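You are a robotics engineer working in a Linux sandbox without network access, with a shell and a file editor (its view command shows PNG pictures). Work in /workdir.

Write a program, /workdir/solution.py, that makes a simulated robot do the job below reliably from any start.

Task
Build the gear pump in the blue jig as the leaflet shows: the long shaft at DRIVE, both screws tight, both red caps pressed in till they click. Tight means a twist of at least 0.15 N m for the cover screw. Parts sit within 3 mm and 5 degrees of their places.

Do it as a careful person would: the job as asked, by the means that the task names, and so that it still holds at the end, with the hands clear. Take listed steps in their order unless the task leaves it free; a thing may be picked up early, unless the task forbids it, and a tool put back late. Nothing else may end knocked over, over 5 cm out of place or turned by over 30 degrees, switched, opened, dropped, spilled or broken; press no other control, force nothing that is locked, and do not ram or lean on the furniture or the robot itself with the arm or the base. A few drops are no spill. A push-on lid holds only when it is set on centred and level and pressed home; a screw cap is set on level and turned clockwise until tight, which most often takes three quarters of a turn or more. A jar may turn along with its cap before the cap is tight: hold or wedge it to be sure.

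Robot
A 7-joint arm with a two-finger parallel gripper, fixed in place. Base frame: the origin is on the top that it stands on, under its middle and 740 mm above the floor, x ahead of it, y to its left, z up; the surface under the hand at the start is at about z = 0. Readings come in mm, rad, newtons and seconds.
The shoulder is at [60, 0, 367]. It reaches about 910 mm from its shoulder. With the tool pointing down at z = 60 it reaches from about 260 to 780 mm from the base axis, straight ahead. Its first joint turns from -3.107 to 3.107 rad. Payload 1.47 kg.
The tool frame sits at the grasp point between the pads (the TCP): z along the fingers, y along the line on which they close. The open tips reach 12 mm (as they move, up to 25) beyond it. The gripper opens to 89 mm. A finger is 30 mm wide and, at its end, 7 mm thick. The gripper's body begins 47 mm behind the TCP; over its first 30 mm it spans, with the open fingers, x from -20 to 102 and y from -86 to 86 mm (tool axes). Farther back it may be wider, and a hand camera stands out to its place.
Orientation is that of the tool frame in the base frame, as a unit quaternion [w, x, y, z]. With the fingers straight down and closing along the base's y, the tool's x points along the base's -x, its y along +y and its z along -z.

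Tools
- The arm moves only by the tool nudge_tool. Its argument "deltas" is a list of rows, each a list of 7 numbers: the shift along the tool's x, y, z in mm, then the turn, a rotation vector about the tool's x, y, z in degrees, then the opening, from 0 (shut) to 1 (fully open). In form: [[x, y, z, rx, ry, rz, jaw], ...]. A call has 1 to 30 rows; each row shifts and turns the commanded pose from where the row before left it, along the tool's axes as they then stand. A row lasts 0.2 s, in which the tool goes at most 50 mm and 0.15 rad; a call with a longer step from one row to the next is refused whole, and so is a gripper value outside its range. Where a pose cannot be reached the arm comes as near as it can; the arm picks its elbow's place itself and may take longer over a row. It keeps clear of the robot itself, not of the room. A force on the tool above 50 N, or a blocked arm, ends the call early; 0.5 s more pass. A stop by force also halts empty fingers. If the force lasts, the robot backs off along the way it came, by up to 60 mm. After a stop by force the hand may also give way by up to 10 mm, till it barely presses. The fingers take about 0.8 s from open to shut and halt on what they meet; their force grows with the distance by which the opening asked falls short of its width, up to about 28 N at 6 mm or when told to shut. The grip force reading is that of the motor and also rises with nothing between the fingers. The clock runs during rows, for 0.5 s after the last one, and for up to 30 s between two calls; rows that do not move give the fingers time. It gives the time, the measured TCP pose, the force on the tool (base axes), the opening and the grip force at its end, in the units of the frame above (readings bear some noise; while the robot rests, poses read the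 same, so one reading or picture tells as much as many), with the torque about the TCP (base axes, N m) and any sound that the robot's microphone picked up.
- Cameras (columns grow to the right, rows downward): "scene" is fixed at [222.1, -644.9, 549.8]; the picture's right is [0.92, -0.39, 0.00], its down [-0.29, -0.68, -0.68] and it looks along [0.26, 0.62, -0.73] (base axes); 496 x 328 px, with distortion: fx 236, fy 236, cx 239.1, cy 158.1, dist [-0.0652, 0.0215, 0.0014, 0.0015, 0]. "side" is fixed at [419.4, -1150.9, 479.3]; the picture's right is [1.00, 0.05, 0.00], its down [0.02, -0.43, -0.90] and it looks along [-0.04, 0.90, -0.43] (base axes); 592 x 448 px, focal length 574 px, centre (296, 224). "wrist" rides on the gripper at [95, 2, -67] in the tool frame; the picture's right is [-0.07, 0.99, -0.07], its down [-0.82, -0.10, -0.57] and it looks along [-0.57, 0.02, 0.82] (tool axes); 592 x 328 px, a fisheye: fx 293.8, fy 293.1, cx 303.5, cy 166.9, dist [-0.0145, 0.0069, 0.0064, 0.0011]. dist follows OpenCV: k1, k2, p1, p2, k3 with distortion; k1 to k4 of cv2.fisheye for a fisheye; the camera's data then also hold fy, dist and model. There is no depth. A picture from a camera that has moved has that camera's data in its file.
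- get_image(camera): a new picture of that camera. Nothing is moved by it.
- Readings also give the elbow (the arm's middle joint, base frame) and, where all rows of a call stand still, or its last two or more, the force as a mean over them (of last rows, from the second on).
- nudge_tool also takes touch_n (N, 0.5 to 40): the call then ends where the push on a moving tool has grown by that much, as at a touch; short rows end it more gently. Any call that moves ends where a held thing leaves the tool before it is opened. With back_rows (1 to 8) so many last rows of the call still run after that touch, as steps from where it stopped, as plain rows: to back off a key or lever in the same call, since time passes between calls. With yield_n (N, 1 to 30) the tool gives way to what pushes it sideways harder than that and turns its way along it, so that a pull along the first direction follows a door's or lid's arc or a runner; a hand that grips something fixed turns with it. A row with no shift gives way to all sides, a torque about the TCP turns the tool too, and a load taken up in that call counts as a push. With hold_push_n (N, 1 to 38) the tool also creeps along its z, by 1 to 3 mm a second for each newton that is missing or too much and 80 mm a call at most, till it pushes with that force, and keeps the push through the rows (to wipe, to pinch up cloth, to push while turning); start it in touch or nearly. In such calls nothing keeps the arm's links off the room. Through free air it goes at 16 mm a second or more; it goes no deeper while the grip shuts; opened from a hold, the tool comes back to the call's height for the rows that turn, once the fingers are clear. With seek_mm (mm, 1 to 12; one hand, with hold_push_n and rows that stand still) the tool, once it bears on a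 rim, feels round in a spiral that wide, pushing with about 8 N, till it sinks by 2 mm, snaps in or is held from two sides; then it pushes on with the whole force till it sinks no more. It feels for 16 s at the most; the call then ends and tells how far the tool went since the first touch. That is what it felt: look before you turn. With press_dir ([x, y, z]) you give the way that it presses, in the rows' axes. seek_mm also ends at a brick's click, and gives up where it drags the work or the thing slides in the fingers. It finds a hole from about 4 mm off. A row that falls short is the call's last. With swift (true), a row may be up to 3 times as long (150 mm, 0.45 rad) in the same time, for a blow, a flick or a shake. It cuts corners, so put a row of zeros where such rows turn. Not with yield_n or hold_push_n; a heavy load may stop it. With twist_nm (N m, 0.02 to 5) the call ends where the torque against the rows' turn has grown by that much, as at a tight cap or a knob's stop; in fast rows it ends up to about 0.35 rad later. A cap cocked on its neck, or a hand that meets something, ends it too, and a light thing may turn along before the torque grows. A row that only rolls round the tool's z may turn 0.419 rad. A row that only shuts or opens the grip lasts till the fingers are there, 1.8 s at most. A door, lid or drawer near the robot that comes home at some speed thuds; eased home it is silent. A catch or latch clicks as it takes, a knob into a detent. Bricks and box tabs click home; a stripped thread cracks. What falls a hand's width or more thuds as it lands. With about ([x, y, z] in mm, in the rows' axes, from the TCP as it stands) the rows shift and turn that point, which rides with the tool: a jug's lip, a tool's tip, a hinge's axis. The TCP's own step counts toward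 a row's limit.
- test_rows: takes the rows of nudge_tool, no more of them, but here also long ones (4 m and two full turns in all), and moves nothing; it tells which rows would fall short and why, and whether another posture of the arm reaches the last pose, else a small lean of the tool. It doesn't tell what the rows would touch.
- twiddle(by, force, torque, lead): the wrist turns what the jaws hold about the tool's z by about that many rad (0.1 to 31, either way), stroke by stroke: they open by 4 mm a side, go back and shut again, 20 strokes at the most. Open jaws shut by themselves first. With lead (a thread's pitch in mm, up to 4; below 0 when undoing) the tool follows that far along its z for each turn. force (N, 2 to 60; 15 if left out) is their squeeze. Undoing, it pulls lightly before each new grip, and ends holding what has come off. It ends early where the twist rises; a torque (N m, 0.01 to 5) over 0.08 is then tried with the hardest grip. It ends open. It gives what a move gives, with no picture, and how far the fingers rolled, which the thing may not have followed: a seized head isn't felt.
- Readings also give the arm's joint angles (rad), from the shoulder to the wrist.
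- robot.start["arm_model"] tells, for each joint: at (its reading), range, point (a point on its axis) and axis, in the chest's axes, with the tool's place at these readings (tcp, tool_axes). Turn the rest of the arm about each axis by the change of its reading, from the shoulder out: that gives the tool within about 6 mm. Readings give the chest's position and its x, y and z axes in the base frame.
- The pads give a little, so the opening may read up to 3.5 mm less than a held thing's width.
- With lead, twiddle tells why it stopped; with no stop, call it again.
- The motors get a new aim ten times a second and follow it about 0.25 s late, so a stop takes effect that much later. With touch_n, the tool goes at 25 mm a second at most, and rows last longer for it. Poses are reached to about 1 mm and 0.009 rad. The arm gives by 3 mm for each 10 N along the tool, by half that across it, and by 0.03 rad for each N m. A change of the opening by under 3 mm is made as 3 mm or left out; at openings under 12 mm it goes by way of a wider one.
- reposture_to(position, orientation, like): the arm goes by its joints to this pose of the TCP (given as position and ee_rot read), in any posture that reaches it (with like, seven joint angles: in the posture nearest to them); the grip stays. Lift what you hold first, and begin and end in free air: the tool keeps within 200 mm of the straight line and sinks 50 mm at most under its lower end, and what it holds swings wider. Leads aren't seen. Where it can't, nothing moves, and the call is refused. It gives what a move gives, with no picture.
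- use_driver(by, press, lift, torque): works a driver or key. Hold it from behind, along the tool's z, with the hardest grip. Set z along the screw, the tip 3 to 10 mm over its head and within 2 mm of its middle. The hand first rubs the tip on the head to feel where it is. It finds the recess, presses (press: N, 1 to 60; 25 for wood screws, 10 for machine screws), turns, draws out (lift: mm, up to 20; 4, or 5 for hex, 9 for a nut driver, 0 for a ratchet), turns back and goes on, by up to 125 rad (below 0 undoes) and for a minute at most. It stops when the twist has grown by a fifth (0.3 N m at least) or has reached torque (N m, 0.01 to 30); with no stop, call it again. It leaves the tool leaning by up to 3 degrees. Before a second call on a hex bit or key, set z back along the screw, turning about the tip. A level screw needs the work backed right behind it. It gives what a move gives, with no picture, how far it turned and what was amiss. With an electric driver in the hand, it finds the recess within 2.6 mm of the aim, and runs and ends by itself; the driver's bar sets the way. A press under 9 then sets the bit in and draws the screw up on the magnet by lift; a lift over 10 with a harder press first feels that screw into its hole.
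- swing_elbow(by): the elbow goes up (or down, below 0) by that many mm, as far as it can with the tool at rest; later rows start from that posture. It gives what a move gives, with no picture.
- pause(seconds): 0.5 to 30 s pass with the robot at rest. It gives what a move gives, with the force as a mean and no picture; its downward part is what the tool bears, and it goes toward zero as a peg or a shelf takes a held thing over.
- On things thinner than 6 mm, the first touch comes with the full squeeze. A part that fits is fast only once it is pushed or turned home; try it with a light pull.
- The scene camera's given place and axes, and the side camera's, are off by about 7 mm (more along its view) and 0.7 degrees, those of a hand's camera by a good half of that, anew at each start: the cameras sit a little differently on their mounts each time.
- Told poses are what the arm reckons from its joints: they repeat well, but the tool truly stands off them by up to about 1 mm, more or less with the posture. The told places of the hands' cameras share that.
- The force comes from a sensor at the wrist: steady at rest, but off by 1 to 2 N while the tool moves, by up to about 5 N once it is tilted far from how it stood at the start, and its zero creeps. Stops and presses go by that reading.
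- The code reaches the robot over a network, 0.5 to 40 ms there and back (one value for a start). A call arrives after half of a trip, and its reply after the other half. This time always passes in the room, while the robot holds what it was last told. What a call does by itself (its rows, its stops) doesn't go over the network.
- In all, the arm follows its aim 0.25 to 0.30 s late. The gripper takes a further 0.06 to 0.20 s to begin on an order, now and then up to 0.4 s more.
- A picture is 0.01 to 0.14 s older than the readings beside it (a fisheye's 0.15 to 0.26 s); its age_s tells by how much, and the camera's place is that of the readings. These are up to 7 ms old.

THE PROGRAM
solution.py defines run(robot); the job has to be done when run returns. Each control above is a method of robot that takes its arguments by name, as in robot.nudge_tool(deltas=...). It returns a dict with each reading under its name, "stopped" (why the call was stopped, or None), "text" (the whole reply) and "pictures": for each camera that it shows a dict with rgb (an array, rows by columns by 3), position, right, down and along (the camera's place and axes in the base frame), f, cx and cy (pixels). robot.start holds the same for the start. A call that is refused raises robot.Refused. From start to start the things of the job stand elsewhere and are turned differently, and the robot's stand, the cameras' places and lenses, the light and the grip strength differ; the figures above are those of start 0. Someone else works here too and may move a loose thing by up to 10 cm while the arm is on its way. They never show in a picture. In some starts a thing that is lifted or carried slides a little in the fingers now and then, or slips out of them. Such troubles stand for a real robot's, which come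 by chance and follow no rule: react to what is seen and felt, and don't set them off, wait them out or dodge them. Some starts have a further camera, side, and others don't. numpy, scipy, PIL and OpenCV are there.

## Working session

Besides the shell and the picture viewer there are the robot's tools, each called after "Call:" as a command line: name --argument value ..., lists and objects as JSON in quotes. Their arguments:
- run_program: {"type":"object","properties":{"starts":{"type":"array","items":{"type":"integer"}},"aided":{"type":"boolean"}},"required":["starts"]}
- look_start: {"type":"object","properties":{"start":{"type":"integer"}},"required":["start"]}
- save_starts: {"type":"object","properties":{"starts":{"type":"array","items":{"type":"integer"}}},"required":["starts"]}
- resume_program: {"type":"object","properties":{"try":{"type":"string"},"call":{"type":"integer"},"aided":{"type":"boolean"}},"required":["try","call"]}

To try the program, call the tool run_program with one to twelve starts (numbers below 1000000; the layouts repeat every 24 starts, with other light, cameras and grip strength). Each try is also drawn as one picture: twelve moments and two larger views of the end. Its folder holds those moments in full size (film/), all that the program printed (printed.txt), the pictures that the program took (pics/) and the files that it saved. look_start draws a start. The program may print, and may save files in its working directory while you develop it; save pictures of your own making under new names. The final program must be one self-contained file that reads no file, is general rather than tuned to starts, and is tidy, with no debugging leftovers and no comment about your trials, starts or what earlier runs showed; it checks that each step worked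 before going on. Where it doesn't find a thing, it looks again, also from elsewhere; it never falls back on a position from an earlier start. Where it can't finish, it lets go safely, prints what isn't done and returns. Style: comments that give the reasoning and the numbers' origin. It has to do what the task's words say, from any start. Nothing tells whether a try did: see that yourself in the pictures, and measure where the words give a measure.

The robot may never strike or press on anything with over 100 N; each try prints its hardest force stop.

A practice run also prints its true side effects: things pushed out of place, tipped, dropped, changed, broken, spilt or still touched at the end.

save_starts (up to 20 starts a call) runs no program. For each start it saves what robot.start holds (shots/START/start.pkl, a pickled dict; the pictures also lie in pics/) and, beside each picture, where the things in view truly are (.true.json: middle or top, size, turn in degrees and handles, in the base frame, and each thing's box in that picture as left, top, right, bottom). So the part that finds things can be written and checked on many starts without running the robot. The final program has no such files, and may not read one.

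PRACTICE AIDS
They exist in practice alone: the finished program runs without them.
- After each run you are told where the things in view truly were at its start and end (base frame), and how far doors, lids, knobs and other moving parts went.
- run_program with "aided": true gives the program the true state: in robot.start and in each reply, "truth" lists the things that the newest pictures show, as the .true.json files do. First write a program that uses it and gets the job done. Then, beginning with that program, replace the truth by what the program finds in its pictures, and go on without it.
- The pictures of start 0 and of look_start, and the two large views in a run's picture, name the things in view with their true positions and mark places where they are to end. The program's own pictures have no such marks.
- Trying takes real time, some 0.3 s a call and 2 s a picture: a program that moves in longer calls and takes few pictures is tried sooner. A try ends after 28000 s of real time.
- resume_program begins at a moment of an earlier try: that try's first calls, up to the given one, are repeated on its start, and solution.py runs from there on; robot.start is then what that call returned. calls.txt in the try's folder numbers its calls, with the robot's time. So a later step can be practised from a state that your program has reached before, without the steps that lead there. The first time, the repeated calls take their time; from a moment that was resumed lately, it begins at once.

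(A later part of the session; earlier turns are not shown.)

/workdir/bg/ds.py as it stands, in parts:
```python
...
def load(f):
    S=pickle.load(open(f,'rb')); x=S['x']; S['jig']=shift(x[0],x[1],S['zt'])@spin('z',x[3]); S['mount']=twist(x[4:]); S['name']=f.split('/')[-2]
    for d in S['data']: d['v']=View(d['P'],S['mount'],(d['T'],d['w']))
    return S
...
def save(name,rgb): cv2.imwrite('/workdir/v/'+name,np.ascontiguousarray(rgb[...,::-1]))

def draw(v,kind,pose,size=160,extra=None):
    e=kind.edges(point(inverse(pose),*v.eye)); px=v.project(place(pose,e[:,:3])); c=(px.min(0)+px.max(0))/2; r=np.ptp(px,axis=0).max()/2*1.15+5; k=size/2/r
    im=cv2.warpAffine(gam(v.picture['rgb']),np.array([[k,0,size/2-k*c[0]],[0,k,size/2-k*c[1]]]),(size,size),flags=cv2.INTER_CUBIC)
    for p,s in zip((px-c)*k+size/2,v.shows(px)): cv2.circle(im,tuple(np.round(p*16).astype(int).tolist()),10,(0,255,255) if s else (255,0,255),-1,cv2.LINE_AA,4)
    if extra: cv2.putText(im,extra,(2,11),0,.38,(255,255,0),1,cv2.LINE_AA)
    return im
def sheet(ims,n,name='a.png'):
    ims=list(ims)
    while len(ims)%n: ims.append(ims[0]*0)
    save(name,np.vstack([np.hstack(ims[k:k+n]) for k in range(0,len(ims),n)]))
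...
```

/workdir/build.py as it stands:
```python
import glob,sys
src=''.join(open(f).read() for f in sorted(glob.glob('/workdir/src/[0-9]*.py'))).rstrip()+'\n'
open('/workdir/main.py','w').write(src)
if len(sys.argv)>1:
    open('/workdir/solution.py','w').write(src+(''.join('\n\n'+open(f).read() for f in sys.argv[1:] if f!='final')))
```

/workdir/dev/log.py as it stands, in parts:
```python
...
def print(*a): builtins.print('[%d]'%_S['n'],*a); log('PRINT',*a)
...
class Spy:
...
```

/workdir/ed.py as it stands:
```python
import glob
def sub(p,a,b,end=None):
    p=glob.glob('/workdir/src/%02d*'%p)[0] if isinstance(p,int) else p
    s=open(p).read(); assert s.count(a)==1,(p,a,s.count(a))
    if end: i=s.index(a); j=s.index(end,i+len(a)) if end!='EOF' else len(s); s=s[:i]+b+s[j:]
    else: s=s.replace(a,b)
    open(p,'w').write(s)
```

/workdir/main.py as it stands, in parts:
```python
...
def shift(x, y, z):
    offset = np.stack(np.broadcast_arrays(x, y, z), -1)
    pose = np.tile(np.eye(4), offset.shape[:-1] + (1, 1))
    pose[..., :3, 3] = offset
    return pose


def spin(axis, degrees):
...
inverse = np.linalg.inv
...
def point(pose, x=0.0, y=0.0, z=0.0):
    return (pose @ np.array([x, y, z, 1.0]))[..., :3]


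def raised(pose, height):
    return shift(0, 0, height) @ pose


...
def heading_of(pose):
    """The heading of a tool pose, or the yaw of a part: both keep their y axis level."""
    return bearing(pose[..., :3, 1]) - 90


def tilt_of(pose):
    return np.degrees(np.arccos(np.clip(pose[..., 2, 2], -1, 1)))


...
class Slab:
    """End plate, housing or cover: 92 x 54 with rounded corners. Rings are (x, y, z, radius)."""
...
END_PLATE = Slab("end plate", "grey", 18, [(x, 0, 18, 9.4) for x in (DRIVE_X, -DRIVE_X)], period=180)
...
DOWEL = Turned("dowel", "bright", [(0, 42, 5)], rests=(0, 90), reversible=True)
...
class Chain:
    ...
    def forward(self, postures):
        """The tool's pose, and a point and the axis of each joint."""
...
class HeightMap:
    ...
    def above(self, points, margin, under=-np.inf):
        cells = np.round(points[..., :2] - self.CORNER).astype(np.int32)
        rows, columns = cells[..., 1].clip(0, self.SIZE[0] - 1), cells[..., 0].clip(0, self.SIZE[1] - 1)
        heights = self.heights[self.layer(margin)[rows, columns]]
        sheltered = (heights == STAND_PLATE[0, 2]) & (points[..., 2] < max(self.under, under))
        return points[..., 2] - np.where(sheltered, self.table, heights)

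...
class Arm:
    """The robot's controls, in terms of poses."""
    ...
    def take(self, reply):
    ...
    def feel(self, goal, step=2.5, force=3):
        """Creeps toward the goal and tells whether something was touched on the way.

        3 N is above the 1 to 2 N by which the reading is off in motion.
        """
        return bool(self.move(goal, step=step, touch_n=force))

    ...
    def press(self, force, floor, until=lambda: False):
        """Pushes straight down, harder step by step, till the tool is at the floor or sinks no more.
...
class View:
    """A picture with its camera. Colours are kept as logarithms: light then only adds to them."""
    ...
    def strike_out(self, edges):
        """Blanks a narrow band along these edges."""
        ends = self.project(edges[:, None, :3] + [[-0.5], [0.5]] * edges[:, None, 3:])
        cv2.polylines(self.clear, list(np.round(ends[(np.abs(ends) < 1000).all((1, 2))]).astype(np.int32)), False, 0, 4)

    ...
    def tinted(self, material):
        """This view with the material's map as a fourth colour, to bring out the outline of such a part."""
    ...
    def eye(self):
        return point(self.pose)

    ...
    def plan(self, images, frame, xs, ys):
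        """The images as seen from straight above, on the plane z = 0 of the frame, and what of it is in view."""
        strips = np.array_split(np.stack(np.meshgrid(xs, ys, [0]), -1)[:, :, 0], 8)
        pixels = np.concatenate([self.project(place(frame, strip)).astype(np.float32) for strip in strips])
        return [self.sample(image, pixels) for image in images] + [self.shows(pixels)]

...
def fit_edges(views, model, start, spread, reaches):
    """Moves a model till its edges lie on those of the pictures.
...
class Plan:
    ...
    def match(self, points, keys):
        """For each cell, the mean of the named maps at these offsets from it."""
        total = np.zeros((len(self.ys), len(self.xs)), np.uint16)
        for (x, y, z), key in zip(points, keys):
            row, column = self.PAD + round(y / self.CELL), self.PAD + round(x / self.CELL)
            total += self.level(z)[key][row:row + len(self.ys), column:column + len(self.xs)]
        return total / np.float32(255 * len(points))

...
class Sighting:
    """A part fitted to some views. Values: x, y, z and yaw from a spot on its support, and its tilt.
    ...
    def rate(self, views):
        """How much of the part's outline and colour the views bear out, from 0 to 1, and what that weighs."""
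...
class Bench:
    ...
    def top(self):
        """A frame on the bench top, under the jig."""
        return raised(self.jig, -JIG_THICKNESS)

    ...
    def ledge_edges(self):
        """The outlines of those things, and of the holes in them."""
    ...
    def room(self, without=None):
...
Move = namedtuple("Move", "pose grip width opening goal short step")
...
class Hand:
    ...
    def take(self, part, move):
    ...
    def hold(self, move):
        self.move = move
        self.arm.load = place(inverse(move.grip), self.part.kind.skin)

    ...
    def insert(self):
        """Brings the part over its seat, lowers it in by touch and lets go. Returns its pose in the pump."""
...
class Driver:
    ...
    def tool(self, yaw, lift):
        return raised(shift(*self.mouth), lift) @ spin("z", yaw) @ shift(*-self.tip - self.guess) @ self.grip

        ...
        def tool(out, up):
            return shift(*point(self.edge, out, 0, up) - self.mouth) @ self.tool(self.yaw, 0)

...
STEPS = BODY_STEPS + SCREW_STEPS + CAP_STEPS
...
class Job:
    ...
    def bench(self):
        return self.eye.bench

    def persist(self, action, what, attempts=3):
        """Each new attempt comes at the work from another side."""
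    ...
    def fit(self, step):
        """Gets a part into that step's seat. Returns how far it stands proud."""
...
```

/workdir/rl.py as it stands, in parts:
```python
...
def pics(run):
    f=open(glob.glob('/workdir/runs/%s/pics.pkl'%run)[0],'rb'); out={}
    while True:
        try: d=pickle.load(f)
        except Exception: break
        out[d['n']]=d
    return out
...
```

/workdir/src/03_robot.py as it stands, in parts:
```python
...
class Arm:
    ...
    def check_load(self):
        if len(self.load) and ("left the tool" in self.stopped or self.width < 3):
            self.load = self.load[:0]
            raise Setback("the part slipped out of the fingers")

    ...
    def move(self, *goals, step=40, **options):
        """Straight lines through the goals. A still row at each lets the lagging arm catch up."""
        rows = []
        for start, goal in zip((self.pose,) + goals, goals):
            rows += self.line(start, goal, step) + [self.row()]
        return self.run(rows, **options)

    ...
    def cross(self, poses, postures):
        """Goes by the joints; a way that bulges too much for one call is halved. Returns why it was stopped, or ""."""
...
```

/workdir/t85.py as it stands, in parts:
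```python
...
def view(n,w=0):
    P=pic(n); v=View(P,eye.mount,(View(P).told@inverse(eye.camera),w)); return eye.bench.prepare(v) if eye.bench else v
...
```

Call:
resume_program --try "057_start109" --call 281 --aided false

```text
start 109: the program ran to its end; ended at 391 s after 1 calls; force stops 0; side effects: op dowel1 is still touched; picture: runs/062_start109/film.png
truly, at the start (base frame, mm): pump end plate middle [342.0, 84.0, 3.0], turned 112.0 degrees; pump housing middle [205.0, -173.0, 3.0], turned 98.0 degrees; drive gear middle [382.0, -342.0, 7.0], turned 128.0 degrees; idler gear middle [324.0, -481.0, 10.0], turned -27.0 degrees; pump cover middle [255.0, -350.0, 3.0], turned 136.0 degrees; bearing bush middle [237.0, -264.0, 1.0], turned -159.0 degrees; pump dowel middle [430.0, -364.0, 19.0], turned -45.0 degrees; bearing bush middle [475.0, -354.0, 1.0], turned -106.0 degrees; pump dowel middle [461.0, -395.0, 19.0], turned -45.0 degrees; cover screw middle [462.0, -443.0, -1.0], turned -167.0 degrees; cover screw middle [545.0, -540.0, -1.0], turned 148.0 degrees; port cap middle [461.0, -211.0, 2.0], turned 17.0 degrees; port cap middle [508.0, -222.0, 2.0], turned -159.0 degrees; yellow hex key middle [604.0, -402.0, 56.0], turned -45.0 degrees; leaflet middle [636.0, -97.0, 126.0], turned -50.0 degrees
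truly, at the end (base frame, mm): pump end plate middle [331.0, -238.0, 13.0], turned 136.0 degrees; pump housing middle [205.0, -173.0, 3.0], turned 98.0 degrees; drive gear middle [382.0, -342.0, 7.0], turned 128.0 degrees; idler gear middle [324.0, -481.0, 10.0], turned -27.0 degrees; pump cover middle [255.0, -350.0, 3.0], turned 136.0 degrees; bearing bush middle [321.0, -229.0, 15.0], turned -141.0 degrees; pump dowel middle [296.0, -227.0, 29.0], turned -51.0 degrees; bearing bush middle [339.0, -247.0, 15.0], turned 170.0 degrees; pump dowel middle [366.0, -251.0, 67.0], turned -36.0 degrees; cover screw middle [462.0, -443.0, -1.0], turned -167.0 degrees; cover screw middle [545.0, -540.0, -1.0], turned 148.0 degrees; port cap middle [461.0, -211.0, 2.0], turned 17.0 degrees; port cap middle [508.0, -222.0, 2.0], turned -159.0 degrees; yellow hex key middle [604.0, -402.0, 56.0], turned -45.0 degrees; leaflet middle [636.0, -97.0, 126.0], turned -50.0 degrees
{'time': 391.4, 'position': [366.4, -251.4, 91.0], 'ee_rot': [-0.001, 0.953, -0.304, -0.002], 'contact_force': [0.4, -0.1, 0.0], 'wrist_torque': [0.01, 0.06, -0.01], 'width': 10.0, 'finger_force': 27.6}
```

```bash
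cd /workdir; python3 build.py final; cat v/t85.txt; cat src/04_camera.py | sed -n 1,215p
```

```text
[ 331.17 -238.3     4.  ] -44.53441586438725 4.0
end plate (array([-218.71,  236.38,   -1.  ]), np.float64(0.0))
housing (array([-135.28,  -43.  ,   -1.  ]), np.float64(0.0))
cover (array([  25.38, -132.45,   -2.  ]), np.float64(0.0))
drive gear (array([109.89, -37.07,   2.83]), np.float64(104.14977211663239))
idler gear (array([ 166.98, -177.12,    6.75]), np.float64(54.576214765879875))
bush (array([184.34,  18.66,  -3.  ]), np.float64(-0.00017008009462833145))
dowel (array([159.06, -19.68,  15.  ]), np.float64(2.3032591932867498e-05))
screw (array([365.15, -65.04,  -4.23]), np.float64(85.49981058896803))
cap (array([114.98, 136.42,  -2.  ]), np.float64(90.00000040956543))
bush (array([-48.21, -84.47,  -3.  ]), np.float64(-0.00011210959732000365))
dowel (array([203.11, -20.03,  15.  ]), np.float64(-6.577872283284355e-05))
screw (array([237.6 , -53.15,  -4.23]), np.float64(85.50017008710135))
cap (array([ 74.03, 110.84,  -2.  ]), np.float64(90.00012461924858))
hex key (array([310.29,  74.74,  52.  ]), np.float64(0.0004998078206933721))
# ---------------------------------------------------------------------------------------------
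# Pictures
# ---------------------------------------------------------------------------------------------

def ramp(values, low, high):
    return np.clip((values - low) / (high - low), 0, 1)


class View:
    """A picture with its camera. Colours are kept as logarithms: light then only adds to them."""

    def __init__(self, picture, mount=np.eye(4), hand=None):
        self.picture = picture
        axes = np.array([picture["right"], picture["down"], picture["along"]]).T
        self.told = rigid(picture["position"], axes)
        self.pose = self.told @ mount
        # The 6 keeps the grain in black areas from turning into large steps.
        self.colour = np.log(cv2.GaussianBlur(picture["rgb"].astype(np.float32), (0, 0), 0.6) + 6)
        self.clear = np.zeros(self.colour.shape[:2], np.uint8)
        self.clear[3:-3, 3:-3] = 1
        self.top_colour, self.materials = None, {}
        if hand is not None:
            self.mask_hand(*hand)

    def mask_hand(self, tool, opening):
        """Blanks the fingers and their links, with room for the error of the camera's mount."""
        inner, tip = opening / 2, tip_reach(opening)
        slack = 1.0 if np.abs(self.pose - self.told).max() > 1e-6 else 5.0
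        for side in (-1, 1):
            for outer, near, far in ((7, 0, 15), (13, 14, 40), (20, 33, 55), (45, 50, 75)):
                corners = block((-16 - slack, 16 + slack), (inner - slack, inner + outer + slack),
                                (tip - far, tip - near + slack), 100) * [1, side, 1]
                self.cover(place(tool, corners))

    def cover(self, points, rim=0):
        """Blanks a small convex thing, and so many pixels round it."""
        hull = cv2.convexHull(np.round(self.project(points)).astype(np.int32))
        cv2.fillConvexPoly(self.clear, hull, 0)
        cv2.polylines(self.clear, [hull], True, 0, 2 * rim + 1)

    def blank(self, corners):
        """Blanks a flat polygon, as far as it lies ahead; its sides are curved in the picture."""
        rim = sides(corners, 0, 5)[:, :3]
        rim = rim[(rim - self.eye) @ self.pose[:3, 2] > 0]
        if len(rim):
            cv2.fillPoly(self.clear, [np.round(self.project(rim)).astype(np.int32)], 0)

    def strike_out(self, edges):
        """Blanks a narrow band along these edges."""
        ends = self.project(edges[:, None, :3] + [[-0.5], [0.5]] * edges[:, None, 3:])
        cv2.polylines(self.clear, list(np.round(ends[(np.abs(ends) < 1000).all((1, 2))]).astype(np.int32)), False, 0, 4)

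    def copy(self):
        twin = copy.copy(self)
        twin.clear = self.clear.copy()
        return twin

    def learn_materials(self, top_points):
        """Maps from 0 to 255 of how well each pixel fits each material, given points of the bench top.

        Colours are taken relative to that top's, which cancels the light and the camera's cast.
        """
        pixels = self.project(top_points)
        samples = self.sample(self.colour, pixels)[self.shows(pixels)]
        self.top_colour = np.median(samples if len(samples) > 5 else self.colour[self.clear > 0], 0)
        red, green, blue = cv2.split(cv2.GaussianBlur(self.colour, (0, 0), 0.7) - self.top_colour)
        warm, yellow = red - green, green - blue
        grey = ramp(np.hypot(warm - 0.09, yellow + 0.05), 0.4, 0.2)
        # The top is a little green even in shadow, and bare steel is not.
        steel = grey * ramp(0.6 * warm - 0.4 * yellow, 0.005, 0.06)
        maps = {
            "red": ramp(warm, 0.35, 0.9),
            "yellow": ramp(yellow, 0.3, 0.6),
            "brass": ramp(warm + yellow, 0.15, 0.4) * ramp(warm, 0.9, 0.6) * ramp(warm, -0.05, 0.1),
            "green": ramp(-warm, 0.1, 0.25) * ramp(yellow, -0.05, 0.08),
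            "black": grey * ramp(green, -0.3, -0.9),
            "grey": grey,
            "steel": steel,
            "bright": steel * ramp(green, -0.7, -0.3)}
        self.materials = {name: np.round(255 * image).astype(np.uint8) for name, image in maps.items()}

    def tinted(self, material):
        """This view with the material's map as a fourth colour, to bring out the outline of such a part."""
        twin = copy.copy(self)
        tint = np.float32(0.3 / 255) * self.materials[material]
        if material == "yellow":        # strong enough to outweigh the edges between the handle's facets
            _, green, blue = cv2.split(np.exp(self.colour - self.top_colour))
            tint = np.log(1 + 4 * np.maximum(green - blue, 0))
        twin.colour = np.dstack([self.colour, self.top_colour.mean() + tint])
        return twin

    @property
    def eye(self):
        return point(self.pose)

    def project(self, points, pose=None):
        pose = self.pose if pose is None else pose
        x, y, z = np.moveaxis((points - pose[:3, 3]) @ pose[:3, :3], -1, 0)
        lens = self.picture
        off_axis = np.arctan2(np.hypot(x, y), z)
        if lens.get("model") == "fisheye":
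            bent = off_axis * np.polyval([*lens["dist"][::-1], 1], off_axis ** 2)
            u, v = np.array([x, y]) * bent / (np.hypot(x, y) + 1e-9)
        else:
            k1, k2, p1, p2, k3 = lens["dist"] if lens.get("dist") is not None else np.zeros(5)
            x, y = np.array([x, y]) / np.maximum(z, 1)
            r2 = x * x + y * y
            radial = np.polyval([k3, k2, k1, 1], r2)
            u = x * radial + 2 * p1 * x * y + p2 * (r2 + 2 * x * x)
            v = y * radial + p1 * (r2 + 2 * y * y) + 2 * p2 * x * y
        pixels = np.stack([lens["cx"] + lens["f"] * u, lens["cy"] + lens.get("fy", lens["f"]) * v], -1)
        # Beyond 1.05 rad the fisheye's corners are black and the other lens models fold back.
        return np.where(off_axis[..., None] < 1.05, pixels, pixels * 0 + 5000 * unit(np.stack([u, v], -1)))

    @staticmethod
    def sample(image, pixels, method=cv2.INTER_LINEAR):
        # cv2.remap takes maps of under 32767 rows, so the pixels go in as rows of 512.
        flat = pixels.reshape(-1, 2).astype(np.float32)
        padded = np.vstack([flat, np.zeros((512 - len(flat) % 512, 2), np.float32)]).reshape(-1, 512, 2)
        values = cv2.remap(image, padded, None, method, borderMode=cv2.BORDER_REPLICATE)
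        return values.reshape(-1, *image.shape[2:])[:len(flat)].reshape(pixels.shape[:-1] + image.shape[2:])

    def shows(self, pixels):
        return self.sample(self.clear, pixels, cv2.INTER_NEAREST) > 0

    def plan(self, images, frame, xs, ys):
        """The images as seen from straight above, on the plane z = 0 of the frame, and what of it is in view."""
        strips = np.array_split(np.stack(np.meshgrid(xs, ys, [0]), -1)[:, :, 0], 8)
        pixels = np.concatenate([self.project(place(frame, strip)).astype(np.float32) for strip in strips])
        return [self.sample(image, pixels) for image in images] + [self.shows(pixels)]

    def trace(self, pose, edges):
        """Where the edges of a thing at this pose fall in the picture, and their normals there."""
        pixels = self.project(place(pose, edges[:, :3]))
        along = unit(self.project(place(pose, edges[:, :3] + 0.1 * edges[:, 3:])) - pixels)
        return pixels, along[..., ::-1] * [1, -1]

    def support(self, pixels, normals):
        """From 0 to 1: how clearly the colour changes across each piece of edge and not along it."""
        def change(way):
            return np.mean((self.sample(self.colour, pixels + way) - self.sample(self.colour, pixels - way)) ** 2, -1)

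        across, along = change(normals), change(normals[..., ::-1] * [1, -1])
        return np.maximum(across - 2 * along, 0) / (across + along + 0.08 ** 2)     # grain gives about 0.03

    def find_edges(self, pixels, normals, reach):
        """The strongest step of colour near each pixel, along its normal, and a weight for it."""
        offsets = np.arange(-reach - 1, reach + 1.01, 0.25)
        lines = pixels[:, None] + offsets[:, None] * normals[:, None]
        sideways = (normals[:, ::-1] * [1, -1])[:, None]
        # Blur is symmetric in plain brightness, so the step is located there.
        profile = sum(np.exp(self.sample(self.colour, lines + k * sideways, cv2.INTER_CUBIC)) for k in (-0.7, 0, 0.7))
        steps = np.linalg.norm(profile[:, 4:] - profile[:, :-4], axis=2)
        contrast = steps / np.linalg.norm(profile[:, 2:-2], axis=2)
        offsets = offsets[2:-2]
        peaks = (steps[:, 1:-1] >= steps[:, 2:]) & (steps[:, 1:-1] >= steps[:, :-2])
        merit = (contrast * np.exp(-0.5 * (offsets / reach) ** 2))[:, 1:-1] * peaks
        rows, best = np.arange(len(pixels)), merit.argmax(1) + 1
        before, at, after = (steps[rows, best + k] for k in (-1, 0, 1))
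        offset = offsets[best] + 0.125 * np.clip((before - after) / (before - 2 * at + after - 1e-6), -1, 1)
        found = pixels + offset[:, None] * normals
        return found, np.clip(contrast[rows, best] / 0.12, 0, 1) * peaks.any(1) * self.shows(found)


def apparent_lengths(edges, eye):
    return np.linalg.norm(np.cross(edges[:, 3:], unit(eye - edges[:, :3])), axis=1)


def fit_edges(views, model, start, spread, reaches):
    """Moves a model till its edges lie on those of the pictures.

    model.poses(values, view) gives the thing's pose and the camera's, model.edges(pose, view) the
    edges that can be seen. The spread says how far each value is expected to be from its start.
    Returns the values and the share of the edges that were found within a pixel.
    """
    values = start = np.array(start, float)
    for reach in reaches:
        matches = []
        for view in views:
            pose, view.pose = model.poses(values, view)
            edges = model.edges(pose, view)
            pixels, normals = view.trace(pose, edges)
            seen = view.shows(pixels) & (apparent_lengths(edges, point(inverse(pose), *view.eye)) > 0.8)
            if seen.any():
                matches.append((view, edges[seen, :3], normals[seen],
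                                *view.find_edges(pixels[seen], normals[seen], reach)))
        if not matches:
            return values, 0.0
        weights = np.concatenate([match[-1] for match in matches])

        def misses(trial):
            rows = []
            for view, points, normals, found, _ in matches:
                pose, camera = model.poses(trial, view)
                rows.append(((view.project(place(pose, points), camera) - found) * normals).sum(1))
            return np.concatenate(rows)

        values = least_squares(lambda trial: np.r_[misses(trial) * weights, 0.3 * (trial - start) / spread],
                               values, loss="cauchy", f_scale=max(0.4, reach / 4), max_nfev=12).x
    return values, float(np.mean(weights * (np.abs(misses(values)) < 1)))


# ---------------------------------------------------------------------------------------------
# The jig
# ---------------------------------------------------------------------------------------------
# Its frame sits in the middle of its top, with the DRIVE mark on the -y side.

JIG_THICKNESS = 10
JIG_OUTLINE = rectangle(-75, 75, -45, 45)
JIG_STOPS = ([rectangle(47, 56, -16, 16, 10) * [x, 1, 1] for x in (-1, 1)]
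             + [rectangle(26, 42, 28, 36, 10) * [x, y, 1] for x in (-1, 1) for y in (-1, 1)])
DRIVE_MARK = np.array([[DRIVE_X - 5.5, -36.3, 0], [DRIVE_X + 5.5, -36.3, 0], [DRIVE_X, -28.8, 0]])

# The racks are bolted down with the jig: their tops, and for each kind of part its holes as
# (x, y, bottom, top).
```

```bash
cd /workdir; cat > dev/y2.py <<'E'
def rebuild(robot):
    d=pickle.load(open('/workdir/dev/s109.pkl','rb'))
    spy=Spy(robot); spy.start=pickle.load(open('/workdir/shots/109/start.pkl','rb')); pickle.dump(spy.start,open('start.pkl','wb'))
    job=Job(spy); a=job.arm; a.take(robot.start); a.opening=0
    B=job.eye.bench=Bench(d['jig'],d['leaflet']); job.eye.mount=d['mount']
    job.eye.shut_view=View(d['P'],d['mount'],(View(d['P']).told@inverse(job.eye.camera),0))
    for p,(n,s) in zip(B.parts,d['parts']):
        p.seen=Sighting.__new__(Sighting); p.seen.kind=p.kind; p.seen.pose,p.seen.spot,p.seen.tilt,p.seen.floor=s; p.where=p.seen.middle
    for step in STEPS[:4]:
        p=next(p for p in B.parts if p.kind is step.kind and p.seat is None)
        p.seen=None; p.seat=shift(*step.seat); p.where=point(B.jig,*step.seat); job.placed[step]=p; job.done.add(step)
    p=next(p for p in B.parts if p.kind is DOWEL and p.seat is None); step=STEPS[4]
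    pose=shift(*point(a.pose)[:2],46)@spin('z',heading_of(B.jig)); grip=inverse(pose)@a.pose
    job.hand.part=p; job.hand.hold(Move(p.seen.pose,grip,10,20,B.jig@shift(*step.seat),0,step)); p.seen=None
    return job,p,step
def run(robot):
    job,p,step=rebuild(robot); _S['cap']=robot.start['time']+CAP_S
    try:
        MISCHIEF(job)
        p.seat=job.hand.insert(); job.placed[step]=p
        try: job.persist(lambda: job.fit(step),'dowel',TRIES); print('in')
        except CannotFinish as e: print('STOP',e)
    except Exception: print(''.join(l for l in traceback.format_exc().splitlines(True) if '^^' not in l and '~~' not in l)[-600:])
CAP_S=300; TRIES=1
def MISCHIEF(job): pass
E
python3 build.py dev/log.py dev/y2.py
```

```text
(no output)
```

Call:
resume_program --try "057_start109" --call 281 --aided false

```text
start 109: the program ran to its end; ended at 431 s after 33 calls; force stops 0; side effects: none; picture: runs/063_start109/film.png
truly, at the start (base frame, mm): pump end plate middle [342.0, 84.0, 3.0], turned 112.0 degrees; pump housing middle [205.0, -173.0, 3.0], turned 98.0 degrees; drive gear middle [382.0, -342.0, 7.0], turned 128.0 degrees; idler gear middle [324.0, -481.0, 10.0], turned -27.0 degrees; pump cover middle [255.0, -350.0, 3.0], turned 136.0 degrees; bearing bush middle [237.0, -264.0, 1.0], turned -159.0 degrees; pump dowel middle [430.0, -364.0, 19.0], turned -45.0 degrees; bearing bush middle [475.0, -354.0, 1.0], turned -106.0 degrees; pump dowel middle [461.0, -395.0, 19.0], turned -45.0 degrees; cover screw middle [462.0, -443.0, -1.0], turned -167.0 degrees; cover screw middle [545.0, -540.0, -1.0], turned 148.0 degrees; port cap middle [461.0, -211.0, 2.0], turned 17.0 degrees; port cap middle [508.0, -222.0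, 2.0], turned -159.0 degrees; yellow hex key middle [604.0, -402.0, 56.0], turned -45.0 degrees; leaflet middle [636.0, -97.0, 126.0], turned -50.0 degrees
truly, at the end (base frame, mm): pump end plate middle [331.0, -238.0, 13.0], turned 136.0 degrees; pump housing middle [205.0, -173.0, 3.0], turned 98.0 degrees; drive gear middle [382.0, -342.0, 7.0], turned 128.0 degrees; idler gear middle [324.0, -481.0, 10.0], turned -27.0 degrees; pump cover middle [255.0, -350.0, 3.0], turned 136.0 degrees; bearing bush middle [322.0, -229.0, 15.0], turned -142.0 degrees; pump dowel middle [296.0, -227.0, 29.0], turned -51.0 degrees; bearing bush middle [340.0, -247.0, 15.0], turned 170.0 degrees; pump dowel middle [366.0, -250.0, 29.0], turned -35.0 degrees; cover screw middle [462.0, -443.0, -1.0], turned -167.0 degrees; cover screw middle [545.0, -540.0, -1.0], turned 148.0 degrees; port cap middle [461.0, -211.0, 2.0], turned 17.0 degrees; port cap middle [508.0, -222.0, 2.0], turned -159.0 degrees; yellow hex key middle [604.0, -402.0, 56.0], turned -45.0 degrees; leaflet middle [636.0, -97.0, 126.0], turned -50.0 degrees
[33] in
```

```bash
cd /workdir; python3 build.py final; cat runs/063_start109/log.txt | cut -c1-190
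```

```text
   1  392.9    insert/hover/travel/move [33.5 16.4 86.6] F [ 0.5 -0.3  0. ] T 0.04 0.06 -0.01 w 10.0 
   2  393.6    insert/picture [33.5 16.4 86.6] F [ 0.2 -0.2  0. ] T 0.03 0.01 -0.01 w 10.0 
   3  393.6    insert/picture PIC
   3  393.6 PUMP True [ 0.9 -0.3  0.1  0.5] slid [ 0.9 -0.3] q 0.79
   4  394.7    insert/lower/move [33.5 16.5 86.5] F [ 0.1 -0.4  0.2] T 0.05 0.01 -0.02 w 10.0 
   5  396.5    insert/lower/feel/move [33.3 16.1 66.4] F [0.4 0.  0.2] T 0.01 0.06 -0.01 w 10.0 
   6  397.5    insert/lower/settle/move [33.3 16.1 66.5] F [ 0.4 -0.3  0.3] T 0.04 0.05 -0.01 w 10.0 
   7  398.4    insert/lower/settle/move [34.3 15.8 65.5] F [0.3 0.1 0.1] T -0.01 0.05 -0.01 w 10.0 
   8  400.6    insert/lower/feel/move [33.8 15.9 60.4] F [ 0.3 -0.3  0.3] T 0.06 0.05 -0.01 w 10.0 stopped in row 8: the force on the tool changed by as much as was asked; the commanded pose
   9  401.8    insert/lower/press/ease [33.9 15.8 60.3] F [0.7 0.9 8.7] T 0.05 0.02 -0.02 w 10.0 
  10  403.0    insert/lower/press/ease [32.9 16.2 58.1] F [ 1.9 -2.  10.8] T -0.08 0.00 0.00 w 10.0 
  11  404.2    insert/lower/press/ease [33.  16.3 57.7] F [-0.4  0.  18.7] T 0.00 0.10 -0.01 w 10.0 
  12  405.4    insert/lower/press/ease [33.1 16.2 57.1] F [ 0.3  1.1 19.6] T 0.08 0.05 -0.01 w 10.0 
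  13  406.6    insert/lower/press/ease [33.1 15.9 56.8] F [ 1.3  0.5 19.4] T 0.06 0.03 -0.01 w 10.0 
  14  407.7    insert/lower/press/ease [33.2 16.2 56.3] F [ 0.2 -0.9 19. ] T 0.02 0.08 -0.01 w 10.0 
  15  408.9    insert/lower/press/ease [33.2 16.  56.1] F [ 1.1  0.  19.3] T 0.05 0.05 -0.01 w 10.0 
  16  410.1    insert/lower/press/ease [33.9 16.  56.1] F [-0.5  0.6  0.7] T 0.07 0.07 -0.03 w 10.0 
  16  410.1 LOWERED dowel calls 13 off [ 0.1  0.  -7.2  0.  -0.3 -0. ]
  17  411.1    insert/let_go/jaws [34.  16.1 56.1] F [ 0.5 -0.2  0.4] T 0.03 0.08 0.00 w 17.6 
  18  412.7    insert/let_go/move [ 34.2  16.1 100.8] F [ 0.5 -0.1  0. ] T 0.01 0.08 -0.02 w 17.6 
  19  414.2    fit/secure/tamp/hover/travel/move [33.9 15.3 90.4] F [0.4 0.3 0.4] T -0.04 0.06 0.00 w 0.0 
  20  416.0    fit/secure/tamp/feel/move [34.4 16.4 78.2] F [ 0.5 -0.3  0.8] T 0.01 0.05 -0.01 w 0.0 stopped in row 7: the force on the tool changed by as much as was asked; the commanded po
  21  417.2    fit/secure/tamp/press/ease [33.6 16.2 78.3] F [0.9 0.5 8.4] T -0.01 0.10 0.00 w 0.0 
  22  418.4    fit/secure/tamp/press/ease [34.3 16.1 78.2] F [ 0.2 -0.2 16.4] T -0.03 0.11 0.01 w 0.0 
  23  419.6    fit/secure/tamp/press/ease [34.  15.9 76.5] F [ 1.3 -0.1 21.8] T 0.03 0.05 0.00 w 0.0 
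  24  420.7    fit/secure/tamp/press/ease [32.8 16.7 75.5] F [ 0.3 -0.2 25.9] T 0.00 0.05 -0.01 w 0.0 
  25  421.9    fit/secure/tamp/press/ease [31.8 16.2 71.6] F [ 1.   0.1 25.9] T 0.03 -0.02 -0.01 w 0.0 
  26  423.1    fit/secure/tamp/press/ease [32.3 16.3 70.6] F [-0.6  1.1 32.5] T 0.00 0.07 -0.11 w 0.0 
  27  424.3    fit/secure/tamp/press/ease [32.3 16.4 70.6] F [-1.4  2.4 43.5] T -0.01 0.09 0.01 w 0.0 
  28  425.5    fit/secure/tamp/press/ease [33.4 16.3 70.8] F [0.  0.4 1.2] T 0.02 0.05 0.00 w 0.0 
  29  426.4    fit/secure/tamp/move [33.7 16.1 90.1] F [0.2 0.2 0. ] T -0.02 0.03 -0.01 w 0.0 
  29  426.4 TAMP dowel 0.4
  30  429.2    fit/secure/inspect/look/visit/travel/cross [-45.3 -28.3  96.6] F [0.3 0.2 0. ] T -0.02 0.04 -0.02 w 0.0 
  31  430.2    fit/secure/inspect/look/visit/travel/move [-45.6 -29.   95.4] F [0.3 0.1 0.2] T -0.01 0.04 -0.01 w 0.0 
  32  431.0    fit/secure/inspect/look/visit/picture [-45.7 -29.   95.3] F [0.3 0.  0.3] T 0.00 0.04 -0.01 w 0.0 
  33  431.0    fit/secure/inspect/look/visit/picture PIC
  33  431.0 PUMP True [0.  0.1 0.  0.3] slid [0.  0.1] q 0.82
  33  431.0 PRINT in
```

```bash
cd /workdir; cat > t86.py <<'E'
from ds import *
import re
rows=[]
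for d in sorted(glob.glob('runs/05[156]_start*')):
    try: S=pickle.load(open(d+'/start.pkl','rb'))
    except Exception: continue
    class R: start=S
    arm=Arm(R)
    L={}
    for l in open(d+'/log.txt'):
        m=re.match(r'\s*(\d+)\s+([\d.]+)    (\S+)(.*)',l)
        if m: L[int(m.group(1))]=(float(m.group(2)),m.group(3),m.group(4))
    P=[]; f=open(d+'/pics.pkl','rb')
    while True:
        try: x=pickle.load(f); P.append((x['n'],x['q']))
        except Exception: break
    for (a,qa),(b,qb) in zip(P,P[1:]):
        cr=[n for n in range(a+1,b) if n in L and 'cross' in L[n][1]]
        if b-a<=7 and cr and all(('travel' in L[n][1] or 'picture' in L[n][1]) for n in range(a+1,b)):
            p=point(arm.chain.forward(np.linspace(qa,qb,41))[0]); p=p-p[0]
            bul=np.linalg.norm(p[:,None]-np.linspace(0,1,50)[:,None]*p[-1],axis=2).min(1).max()
            n=cr[0]
            rows.append((L[n][0]-L[n-1][0],np.abs(qb-qa).max(),np.linalg.norm(np.diff(p,axis=0),axis=1).sum(),bul,min(0,p[-1,2])-p[:,2].min(),'REFUSED' in L[n][2],'glide' in L[n-1][1],np.abs(qb-qa).argmax()))
rows=np.array(rows,float); np.save('v/t86.npy',rows); print(len(rows))
for lo,hi in [(0,15),(15,30),(30,60),(60,90),(90,120),(120,150),(150,200),(200,999)]:
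    r=rows[(rows[:,3]>=lo)&(rows[:,3]<hi)]; ok=r[r[:,5]==0]
    print(lo,hi,len(r),'refused',int(r[:,5].sum()),'excess',np.percentile(ok[:,0]-.7-1.19*ok[:,1],[0,25,50,75,100]) if len(ok) else '')
r=rows[(rows[:,3]>90)|(rows[:,5]>0)]; print(r[np.argsort(r[:,3])][-45:])
E
python3 t86.py; grep -h REFUSED runs/05[156]_start*/log.txt | cut -c1-330 | sed 's/.*REFUSED//' | sort | uniq -c
```

```text
2019
0 15 1094 refused 0 excess [-1.35 -0.01  0.06  0.16 30.1 ]
15 30 405 refused 0 excess [-1.15  0.03  0.12  0.36 29.97]
30 60 318 refused 1 excess [-0.33  0.02  0.09  0.2  30.15]
60 90 70 refused 1 excess [-0.28 -0.02  0.05  0.15 30.15]
90 120 57 refused 0 excess [-0.43 -0.04  0.04  0.12 30.24]
120 150 36 refused 0 excess [-0.26 -0.07  0.03  0.29 30.06]
150 200 14 refused 0 excess [-0.19 -0.01  0.02  0.09  0.52]
200 999 25 refused 2 excess [-0.2  -0.09  0.17  0.6  30.76]
[[  3.4    2.24 656.45 146.26   0.78   0.     0.     4.  ]
 [  3.1    1.8  416.62 147.     6.07   0.     0.     6.  ]
 [  4.5    2.33 342.25 147.4    6.93   0.     0.     4.  ]
 [  5.     2.57 360.96 148.45   0.     0.     0.     4.  ]
 [  3.5    1.82 437.02 148.75  10.54   0.     0.     6.  ]
 [  4.7    3.36 366.5  149.34   0.     0.     0.     4.  ]
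 [  3.2    1.76 419.65 150.97   4.89   0.     0.     6.  ]
 [  3.     1.91 511.71 154.1    0.     0.     1.     4.  ]
 [  3.5    1.91 438.75 154.11  10.32   0.     0.     6.  ]
 [  3.6    2.37 366.29 154.47   5.84   0.     0.     4.  ]
 [  3.5    2.35 364.93 155.14   7.1    0.     0.     4.  ]
 [  3.2    1.87 453.67 155.32  11.49   0.     0.     6.  ]
 [  3.5    2.36 365.08 155.4    6.59   0.     0.     4.  ]
 [  3.3    2.18 500.16 156.91   0.     0.     0.     4.  ]
 [  3.4    2.28 515.21 158.47  14.7    0.     0.     6.  ]
 [  4.2    3.   573.99 161.76   2.03   0.     0.     4.  ]
 [  4.2    2.94 415.12 166.26   0.     0.     0.     4.  ]
 [  3.1    1.93 541.35 169.54   0.     0.     1.     4.  ]
 [  4.4    3.06 591.26 177.89  15.88   0.     0.     6.  ]
 [  4.2    3.1  575.15 189.48  16.13   0.     1.     4.  ]
 [  4.2    3.02 575.16 202.24   1.35   0.     0.     4.  ]
 [  5.     3.32 632.47 206.79   4.2    0.     0.     4.  ]
 [  3.8    2.   796.94 215.54   6.84   0.     1.     3.  ]
 [  6.     4.55 521.43 236.59   0.     0.     0.     4.  ]
 [  6.1    4.61 533.03 240.43   0.     0.     0.     4.  ]
 [  6.     4.49 592.05 245.11   0.     0.     0.     4.  ]
 [  5.8    4.36 566.5  250.09   0.     0.     0.     4.  ]
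 [ 33.7    1.89 831.75 254.89  13.2    0.     0.     6.  ]
 [  6.8    4.39 586.24 257.     0.     0.     0.     4.  ]
 [  6.8    4.51 717.59 280.64   0.     0.     0.     4.  ]
 [  6.2    4.46 686.37 283.12   0.     0.     0.     4.  ]
 [  5.7    4.36 734.86 283.35   0.     0.     0.     4.  ]
 [  6.5    4.54 659.51 283.74   0.     0.     0.     4.  ]
 [  6.7    4.48 672.11 285.53   0.     0.     0.     4.  ]
 [  6.2    4.54 741.1  285.66   0.     0.     0.     4.  ]
 [  3.     1.74 903.75 293.37   7.11   0.     1.     4.  ]
 [  0.     4.56 733.21 296.21   0.     1.     0.     4.  ]
 [  6.2    4.55 784.85 299.57   0.     0.     0.     4.  ]
 [  6.     4.62 634.18 300.36   0.     0.     0.     4.  ]
 [  0.     4.52 774.75 301.08   0.     1.     0.     4.  ]
 [  5.9    4.51 783.62 301.96   0.     0.     0.     4.  ]
 [  6.8    4.67 741.69 302.81   0.     0.     0.     4.  ]
 [  6.     4.46 834.07 311.35   0.     0.     0.     4.  ]
 [  3.7    2.38 960.16 313.33   0.     0.     1.     4.  ]
 [  7.3    4.51 873.66 322.75   0.     0.     0.     4.  ]]
    164  it found no way there; nothing moved
```

```bash
cd /workdir; cat > e92.py <<'E'
from ed import sub
sub(3,'''    def cross(self, poses, postures):''','''    def cross(self, poses, postures):
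        """Goes by the joints. Returns why it was stopped, or "".

        Rather than sink by 50 mm or stray far from the straight line, the robot would take a way
        of its own, which has not been checked against the room. So a way that bulges is halved.
        """
        path, half = point(poses), len(poses) // 2
        if half < 5 or np.linalg.norm(path - np.linspace(path[0], path[-1], len(path)), axis=1).max() < 45:
            x, y, z, w = Rotation.from_matrix(poses[-1, :3, :3]).as_quat().tolist()
            with contextlib.suppress(self.robot.Refused):
                self.take(self.robot.reposture_to(position=path[-1].tolist(), orientation=[w, x, y, z],
                                                  like=postures[-1].tolist()))
                self.check_load()
                return self.stopped
        if half < 5:
            return self.move(poses[-1])
        return self.cross(poses[:half + 1], postures[:half + 1]) or self.cross(poses[half:], postures[half:])


''',end='EOF')
sub(5,'''def nearest_views(views''','''class Leaning(Sighting):
    """A dowel that has keeled over in the mouth of its hole. Values: the mouth's shift, its yaw and its tilt."""

    def __init__(self, views, mouth):
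        self.kind, self.spot, self.floor = DOWEL, mouth, mouth[2, 3]

        def rating(values):
            self.fitted = self.poses(values, views[0])[0]
            return self.rate(views)

        guess = max(([0, 0, 0, *lean] for lean in itertools.product(range(0, 360, 6), range(14, 76, 6))), key=rating)
        self.quality, self.evidence = rating(fit_edges(views, self, guess, [1, 1, 2, 5, 5], (4, 2.5, 1.5))[0])
        self.pose, self.tilt = self.fitted, tilt_of(self.fitted)

    def poses(self, values, view):
        return self.spot @ shift(*values[:3]) @ spin("z", values[3]) @ spin("y", values[4]) @ shift(0, 0, -2), view.pose


def nearest_views(views''')
E
PYTHONPATH=. python3 e92.py; python3 build.py; tail -25 src/03_robot.py | cat -A | tail -5 | cut -c1-60
cat > t87.py <<'E'
from t85 import *
import time
d=pickle.load(open('dev/s109.pkl','rb')); B=eye.bench=Bench(d['jig'],d['leaflet']); eye.mount=d['mount']
B.parts[0].seat=np.eye(4)
ims=[]
for ns in [(366,),(377,),(377,382),(382,386),(313,),(270,),(528,533)]:
  for strike in (0,1):
    vs=[view(n) for n in ns]
    if strike:
        for v in vs: v.strike_out(B.ledge_edges())
    vs=[v.tinted('bright') for v in vs]
    t=time.time(); s=Leaning(vs,B.pump@shift(33,16,18))
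    print(ns,strike,'q %.2f ev %.1f tilt %.0f'%(s.quality,s.evidence,s.tilt),point(inverse(B.pump)@s.pose),point(inverse(B.pump)@s.pose,z=42),'%.1fs'%(time.time()-t))
    ims.append(draw(vs[-1],DOWEL,s.pose,220,f'{ns} {strike}'))
sheet(ims[::2]+ims[1::2],7)
E
python3 t87.py
```

```text
        if half < 5:$
            return self.move(poses[-1])$
        return self.cross(poses[:half + 1], postures[:half +
$
$
(366,) 0 q 0.55 ev 2.9 tilt 30 [35.03 17.67 15.92] [15.9   8.86 52.26] 0.5s
(366,) 1 q 0.58 ev 2.4 tilt 26 [33.14 16.79 13.9 ] [16.08  9.23 51.54] 0.5s
(377,) 0 q 0.54 ev 3.5 tilt 84 [35.14 18.47 18.21] [-1.51 -1.54 22.72] 0.5s
(377,) 1 q 0.00 ev -0.0 tilt 67 [ 32.61  17.16 -12.72] [-1.42 -1.44  3.41] 0.5s
(377, 382) 0 q 0.49 ev 2.7 tilt 73 [34.83 18.47 16.78] [ 0.24 -2.08 28.82] 1.0s
(377, 382) 1 q 0.46 ev 1.8 tilt 75 [34.41 19.39 16.5 ] [ 0.21 -2.29 27.64] 1.0s
(382, 386) 0 q 0.28 ev 0.8 tilt 78 [37.59 18.09 18.37] [ 1.36 -1.41 26.79] 1.0s
(382, 386) 1 q 0.30 ev 0.4 tilt 75 [35.18 19.65 17.25] [ 0.78 -1.92 28.  ] 1.0s
(313,) 0 q 0.33 ev 1.3 tilt 42 [31.61 15.69 30.1 ] [ 27.25 -11.93  61.44] 0.5s
(313,) 1 q 0.30 ev 0.8 tilt 39 [32.73 15.84 14.11] [11.91 -0.71 46.62] 0.5s
(270,) 0 q 0.22 ev 0.1 tilt 20 [32.51 17.23 11.37] [42.78  7.12 50.82] 0.5s
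(270,) 1 q 0.20 ev -0.0 tilt 20 [32.64 16.65 16.19] [42.12  6.27 55.77] 0.5s
(528, 533) 0 q 0.63 ev 3.6 tilt 91 [37.   16.86 20.12] [-0.79 -1.46 19.75] 1.0s
(528, 533) 1 q 0.48 ev 1.8 tilt 73 [35.06 16.71 16.72] [ 0.15 -3.21 28.92] 1.0s
```

View /workdir/v/a.png

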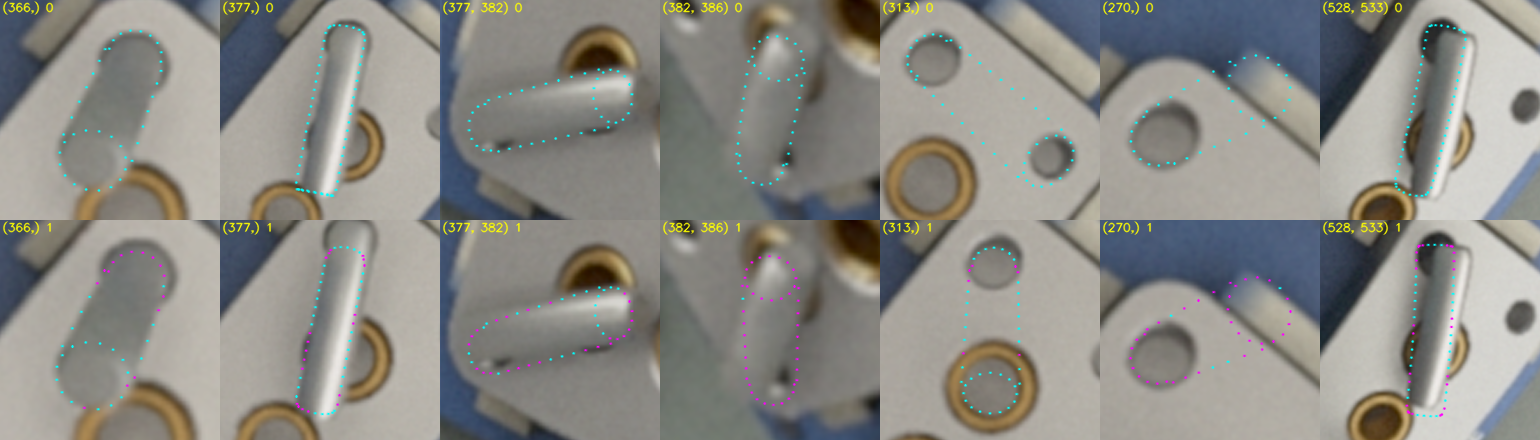

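```bash
cd /workdir; cat > e93.py <<'E'
from ed import sub
sub(5,'''class Leaning(Sighting):''','''class Leaning(Propped):
    """A dowel that has keeled over in the mouth of its hole. Values: the mouth's shift, its yaw and its tilt."""

    def __init__(self, views, mouth):
        self.kind, self.spot, self.floor = DOWEL, mouth, -np.inf

        def rating(values):
            self.pose = self.fitted = self.poses(values, views[0])[0]
            return self.rate(views)

        guess = max(([0, 0, 0, *lean] for lean in itertools.product(range(0, 360, 4), range(14, 80, 4))), key=rating)
        values, _ = fit_edges(views, self, guess, [0.3, 0.3, 0.2, 5, 5], (4, 2.5, 1.5))
        self.tilt, (self.quality, self.evidence) = values[4], rating(values)

    def poses(self, values, view):
        return self.spot @ shift(*values[:3]) @ spin("z", values[3]) @ spin("y", values[4]) @ shift(0, 0, -3), view.pose


''',end='def nearest_views(views')
sub(6,'''            found += self.propped(kind, views, plan)
''','''            found += self.propped(kind, views, plan)
        if kind is DOWEL:
            found += self.leaning(plan)
''')
sub(6,'''    def propped(self, kind, views, plan):''','''    def leaning(self, plan):
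        """Whatever looks like a dowel aslant in a free hole of the end plate, if the plan is level with its top."""
        for x, y in Slab.DOWEL_HOLES:
            mouth = self.pump @ shift(x, y, END_PLATE.length)
            if abs(plan.frame[2, 3] - mouth[2, 3]) < 1 and abs(self.room().above(point(mouth), 0)) < 1:
                near = [view.tinted(DOWEL.material) for view in nearest_views(plan.views, point(mouth))]
                if near:
                    yield Leaning(near, mouth)

    def propped(self, kind, views, plan):''')
sub(10,'''            lowest = arm.press(step.tamp, tool[2, 3] + 0.2)
''','''            lowest = arm.press(step.tamp, tool[2, 3] + 0.2)
            if step.kind is DOWEL and lowest < tool[2, 3] + 2:
                # A dowel that keels over lets the fingers down too, but it bears no load there.
                lowest = min(lowest, arm.press(16, tool[2, 3] - 4))
''')
E
PYTHONPATH=. python3 e93.py; grep -n "def nearest_views" src/05_search.py; python3 - <<'E'
s=open('/workdir/dev/y2.py').read()
s=s[:s.index('CAP_S=300')]+'''CAP_S=420; TRIES=6
def MISCHIEF(job):
    h=job.hand
    def lower(goal,depth,step):
        a=h.arm; t=goal@h.move.grip
        a.move(raised(t,17),step=8); a.feel(raised(t,10),step=1,force=4); a.press(9,t[2,3]+10.5)
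        a.move(shift(*point(job.bench.jig,-9,-1.5)-point(job.bench.jig))@a.pose,step=1.5)
        del h.lower
    h.lower=lower
'''
open('/workdir/dev/y2.py','w').write(s)
E
python3 build.py dev/log.py dev/y2.py
```

```text
199:def nearest_views(views, target, count=3):
```

Call:
resume_program --try "057_start109" --call 281 --aided false

```text
start 109: the program ran to its end; ended at 811 s after 302 calls; force stops 0; side effects: none; picture: runs/064_start109/film.png
truly, at the start (base frame, mm): pump end plate middle [342.0, 84.0, 3.0], turned 112.0 degrees; pump housing middle [205.0, -173.0, 3.0], turned 98.0 degrees; drive gear middle [382.0, -342.0, 7.0], turned 128.0 degrees; idler gear middle [324.0, -481.0, 10.0], turned -27.0 degrees; pump cover middle [255.0, -350.0, 3.0], turned 136.0 degrees; bearing bush middle [237.0, -264.0, 1.0], turned -159.0 degrees; pump dowel middle [430.0, -364.0, 19.0], turned -45.0 degrees; bearing bush middle [475.0, -354.0, 1.0], turned -106.0 degrees; pump dowel middle [461.0, -395.0, 19.0], turned -45.0 degrees; cover screw middle [462.0, -443.0, -1.0], turned -167.0 degrees; cover screw middle [545.0, -540.0, -1.0], turned 148.0 degrees; port cap middle [461.0, -211.0, 2.0], turned 17.0 degrees; port cap middle [508.0, -222.0, 2.0], turned -159.0 degrees; yellow hex key middle [604.0, -402.0, 56.0], turned -45.0 degrees; leaflet middle [636.0, -97.0, 126.0], turned -50.0 degrees
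truly, at the end (base frame, mm): pump end plate middle [330.0, -238.0, 13.0], turned 135.0 degrees; pump housing middle [205.0, -173.0, 3.0], turned 98.0 degrees; drive gear middle [382.0, -342.0, 7.0], turned 128.0 degrees; idler gear middle [324.0, -481.0, 10.0], turned -27.0 degrees; pump cover middle [255.0, -350.0, 3.0], turned 136.0 degrees; bearing bush middle [321.0, -229.0, 15.0], turned -142.0 degrees; pump dowel middle [296.0, -226.0, 29.0], turned -51.0 degrees; bearing bush middle [339.0, -247.0, 15.0], turned 169.0 degrees; pump dowel middle [456.0, -222.0, -1.0], turned -142.0 degrees; cover screw middle [462.0, -443.0, -1.0], turned -167.0 degrees; cover screw middle [545.0, -540.0, -1.0], turned 148.0 degrees; port cap middle [462.0, -205.0, 2.0], turned 121.0 degrees; port cap middle [508.0, -222.0, 2.0], turned -159.0 degrees; leaflet middle [636.0, -97.0, 126.0], turned -50.0 degrees
[18] dowel: it is not in its seat (felt -4.6 mm off its height)
[73] dowel: it is not in its seat (felt -3.6 mm off its height)
[303] sweep
    view = self.visit(safe, poses, np.where(gains > 3, costs + way - np.log(gains + 1), np.inf))
  File "solution.py", line 1489, in visit
    self.arm.travel(room, poses[k], 0)
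  File "solution.py", line 734, in travel
    self.move(*[across[-1]] * bool(short), goal)
  File "solution.py", line 596, in move
    return self.run(rows, **options)
  File "solution.py", line 569, in run
    self.take(self.robot.nudge_tool(deltas=rows[first:first + 30], **options))
  File "solution.py", line 2786, in call
    if _S['t']>_S.get('cap',3400): raise RuntimeError('time cap')
RuntimeError: time cap
```

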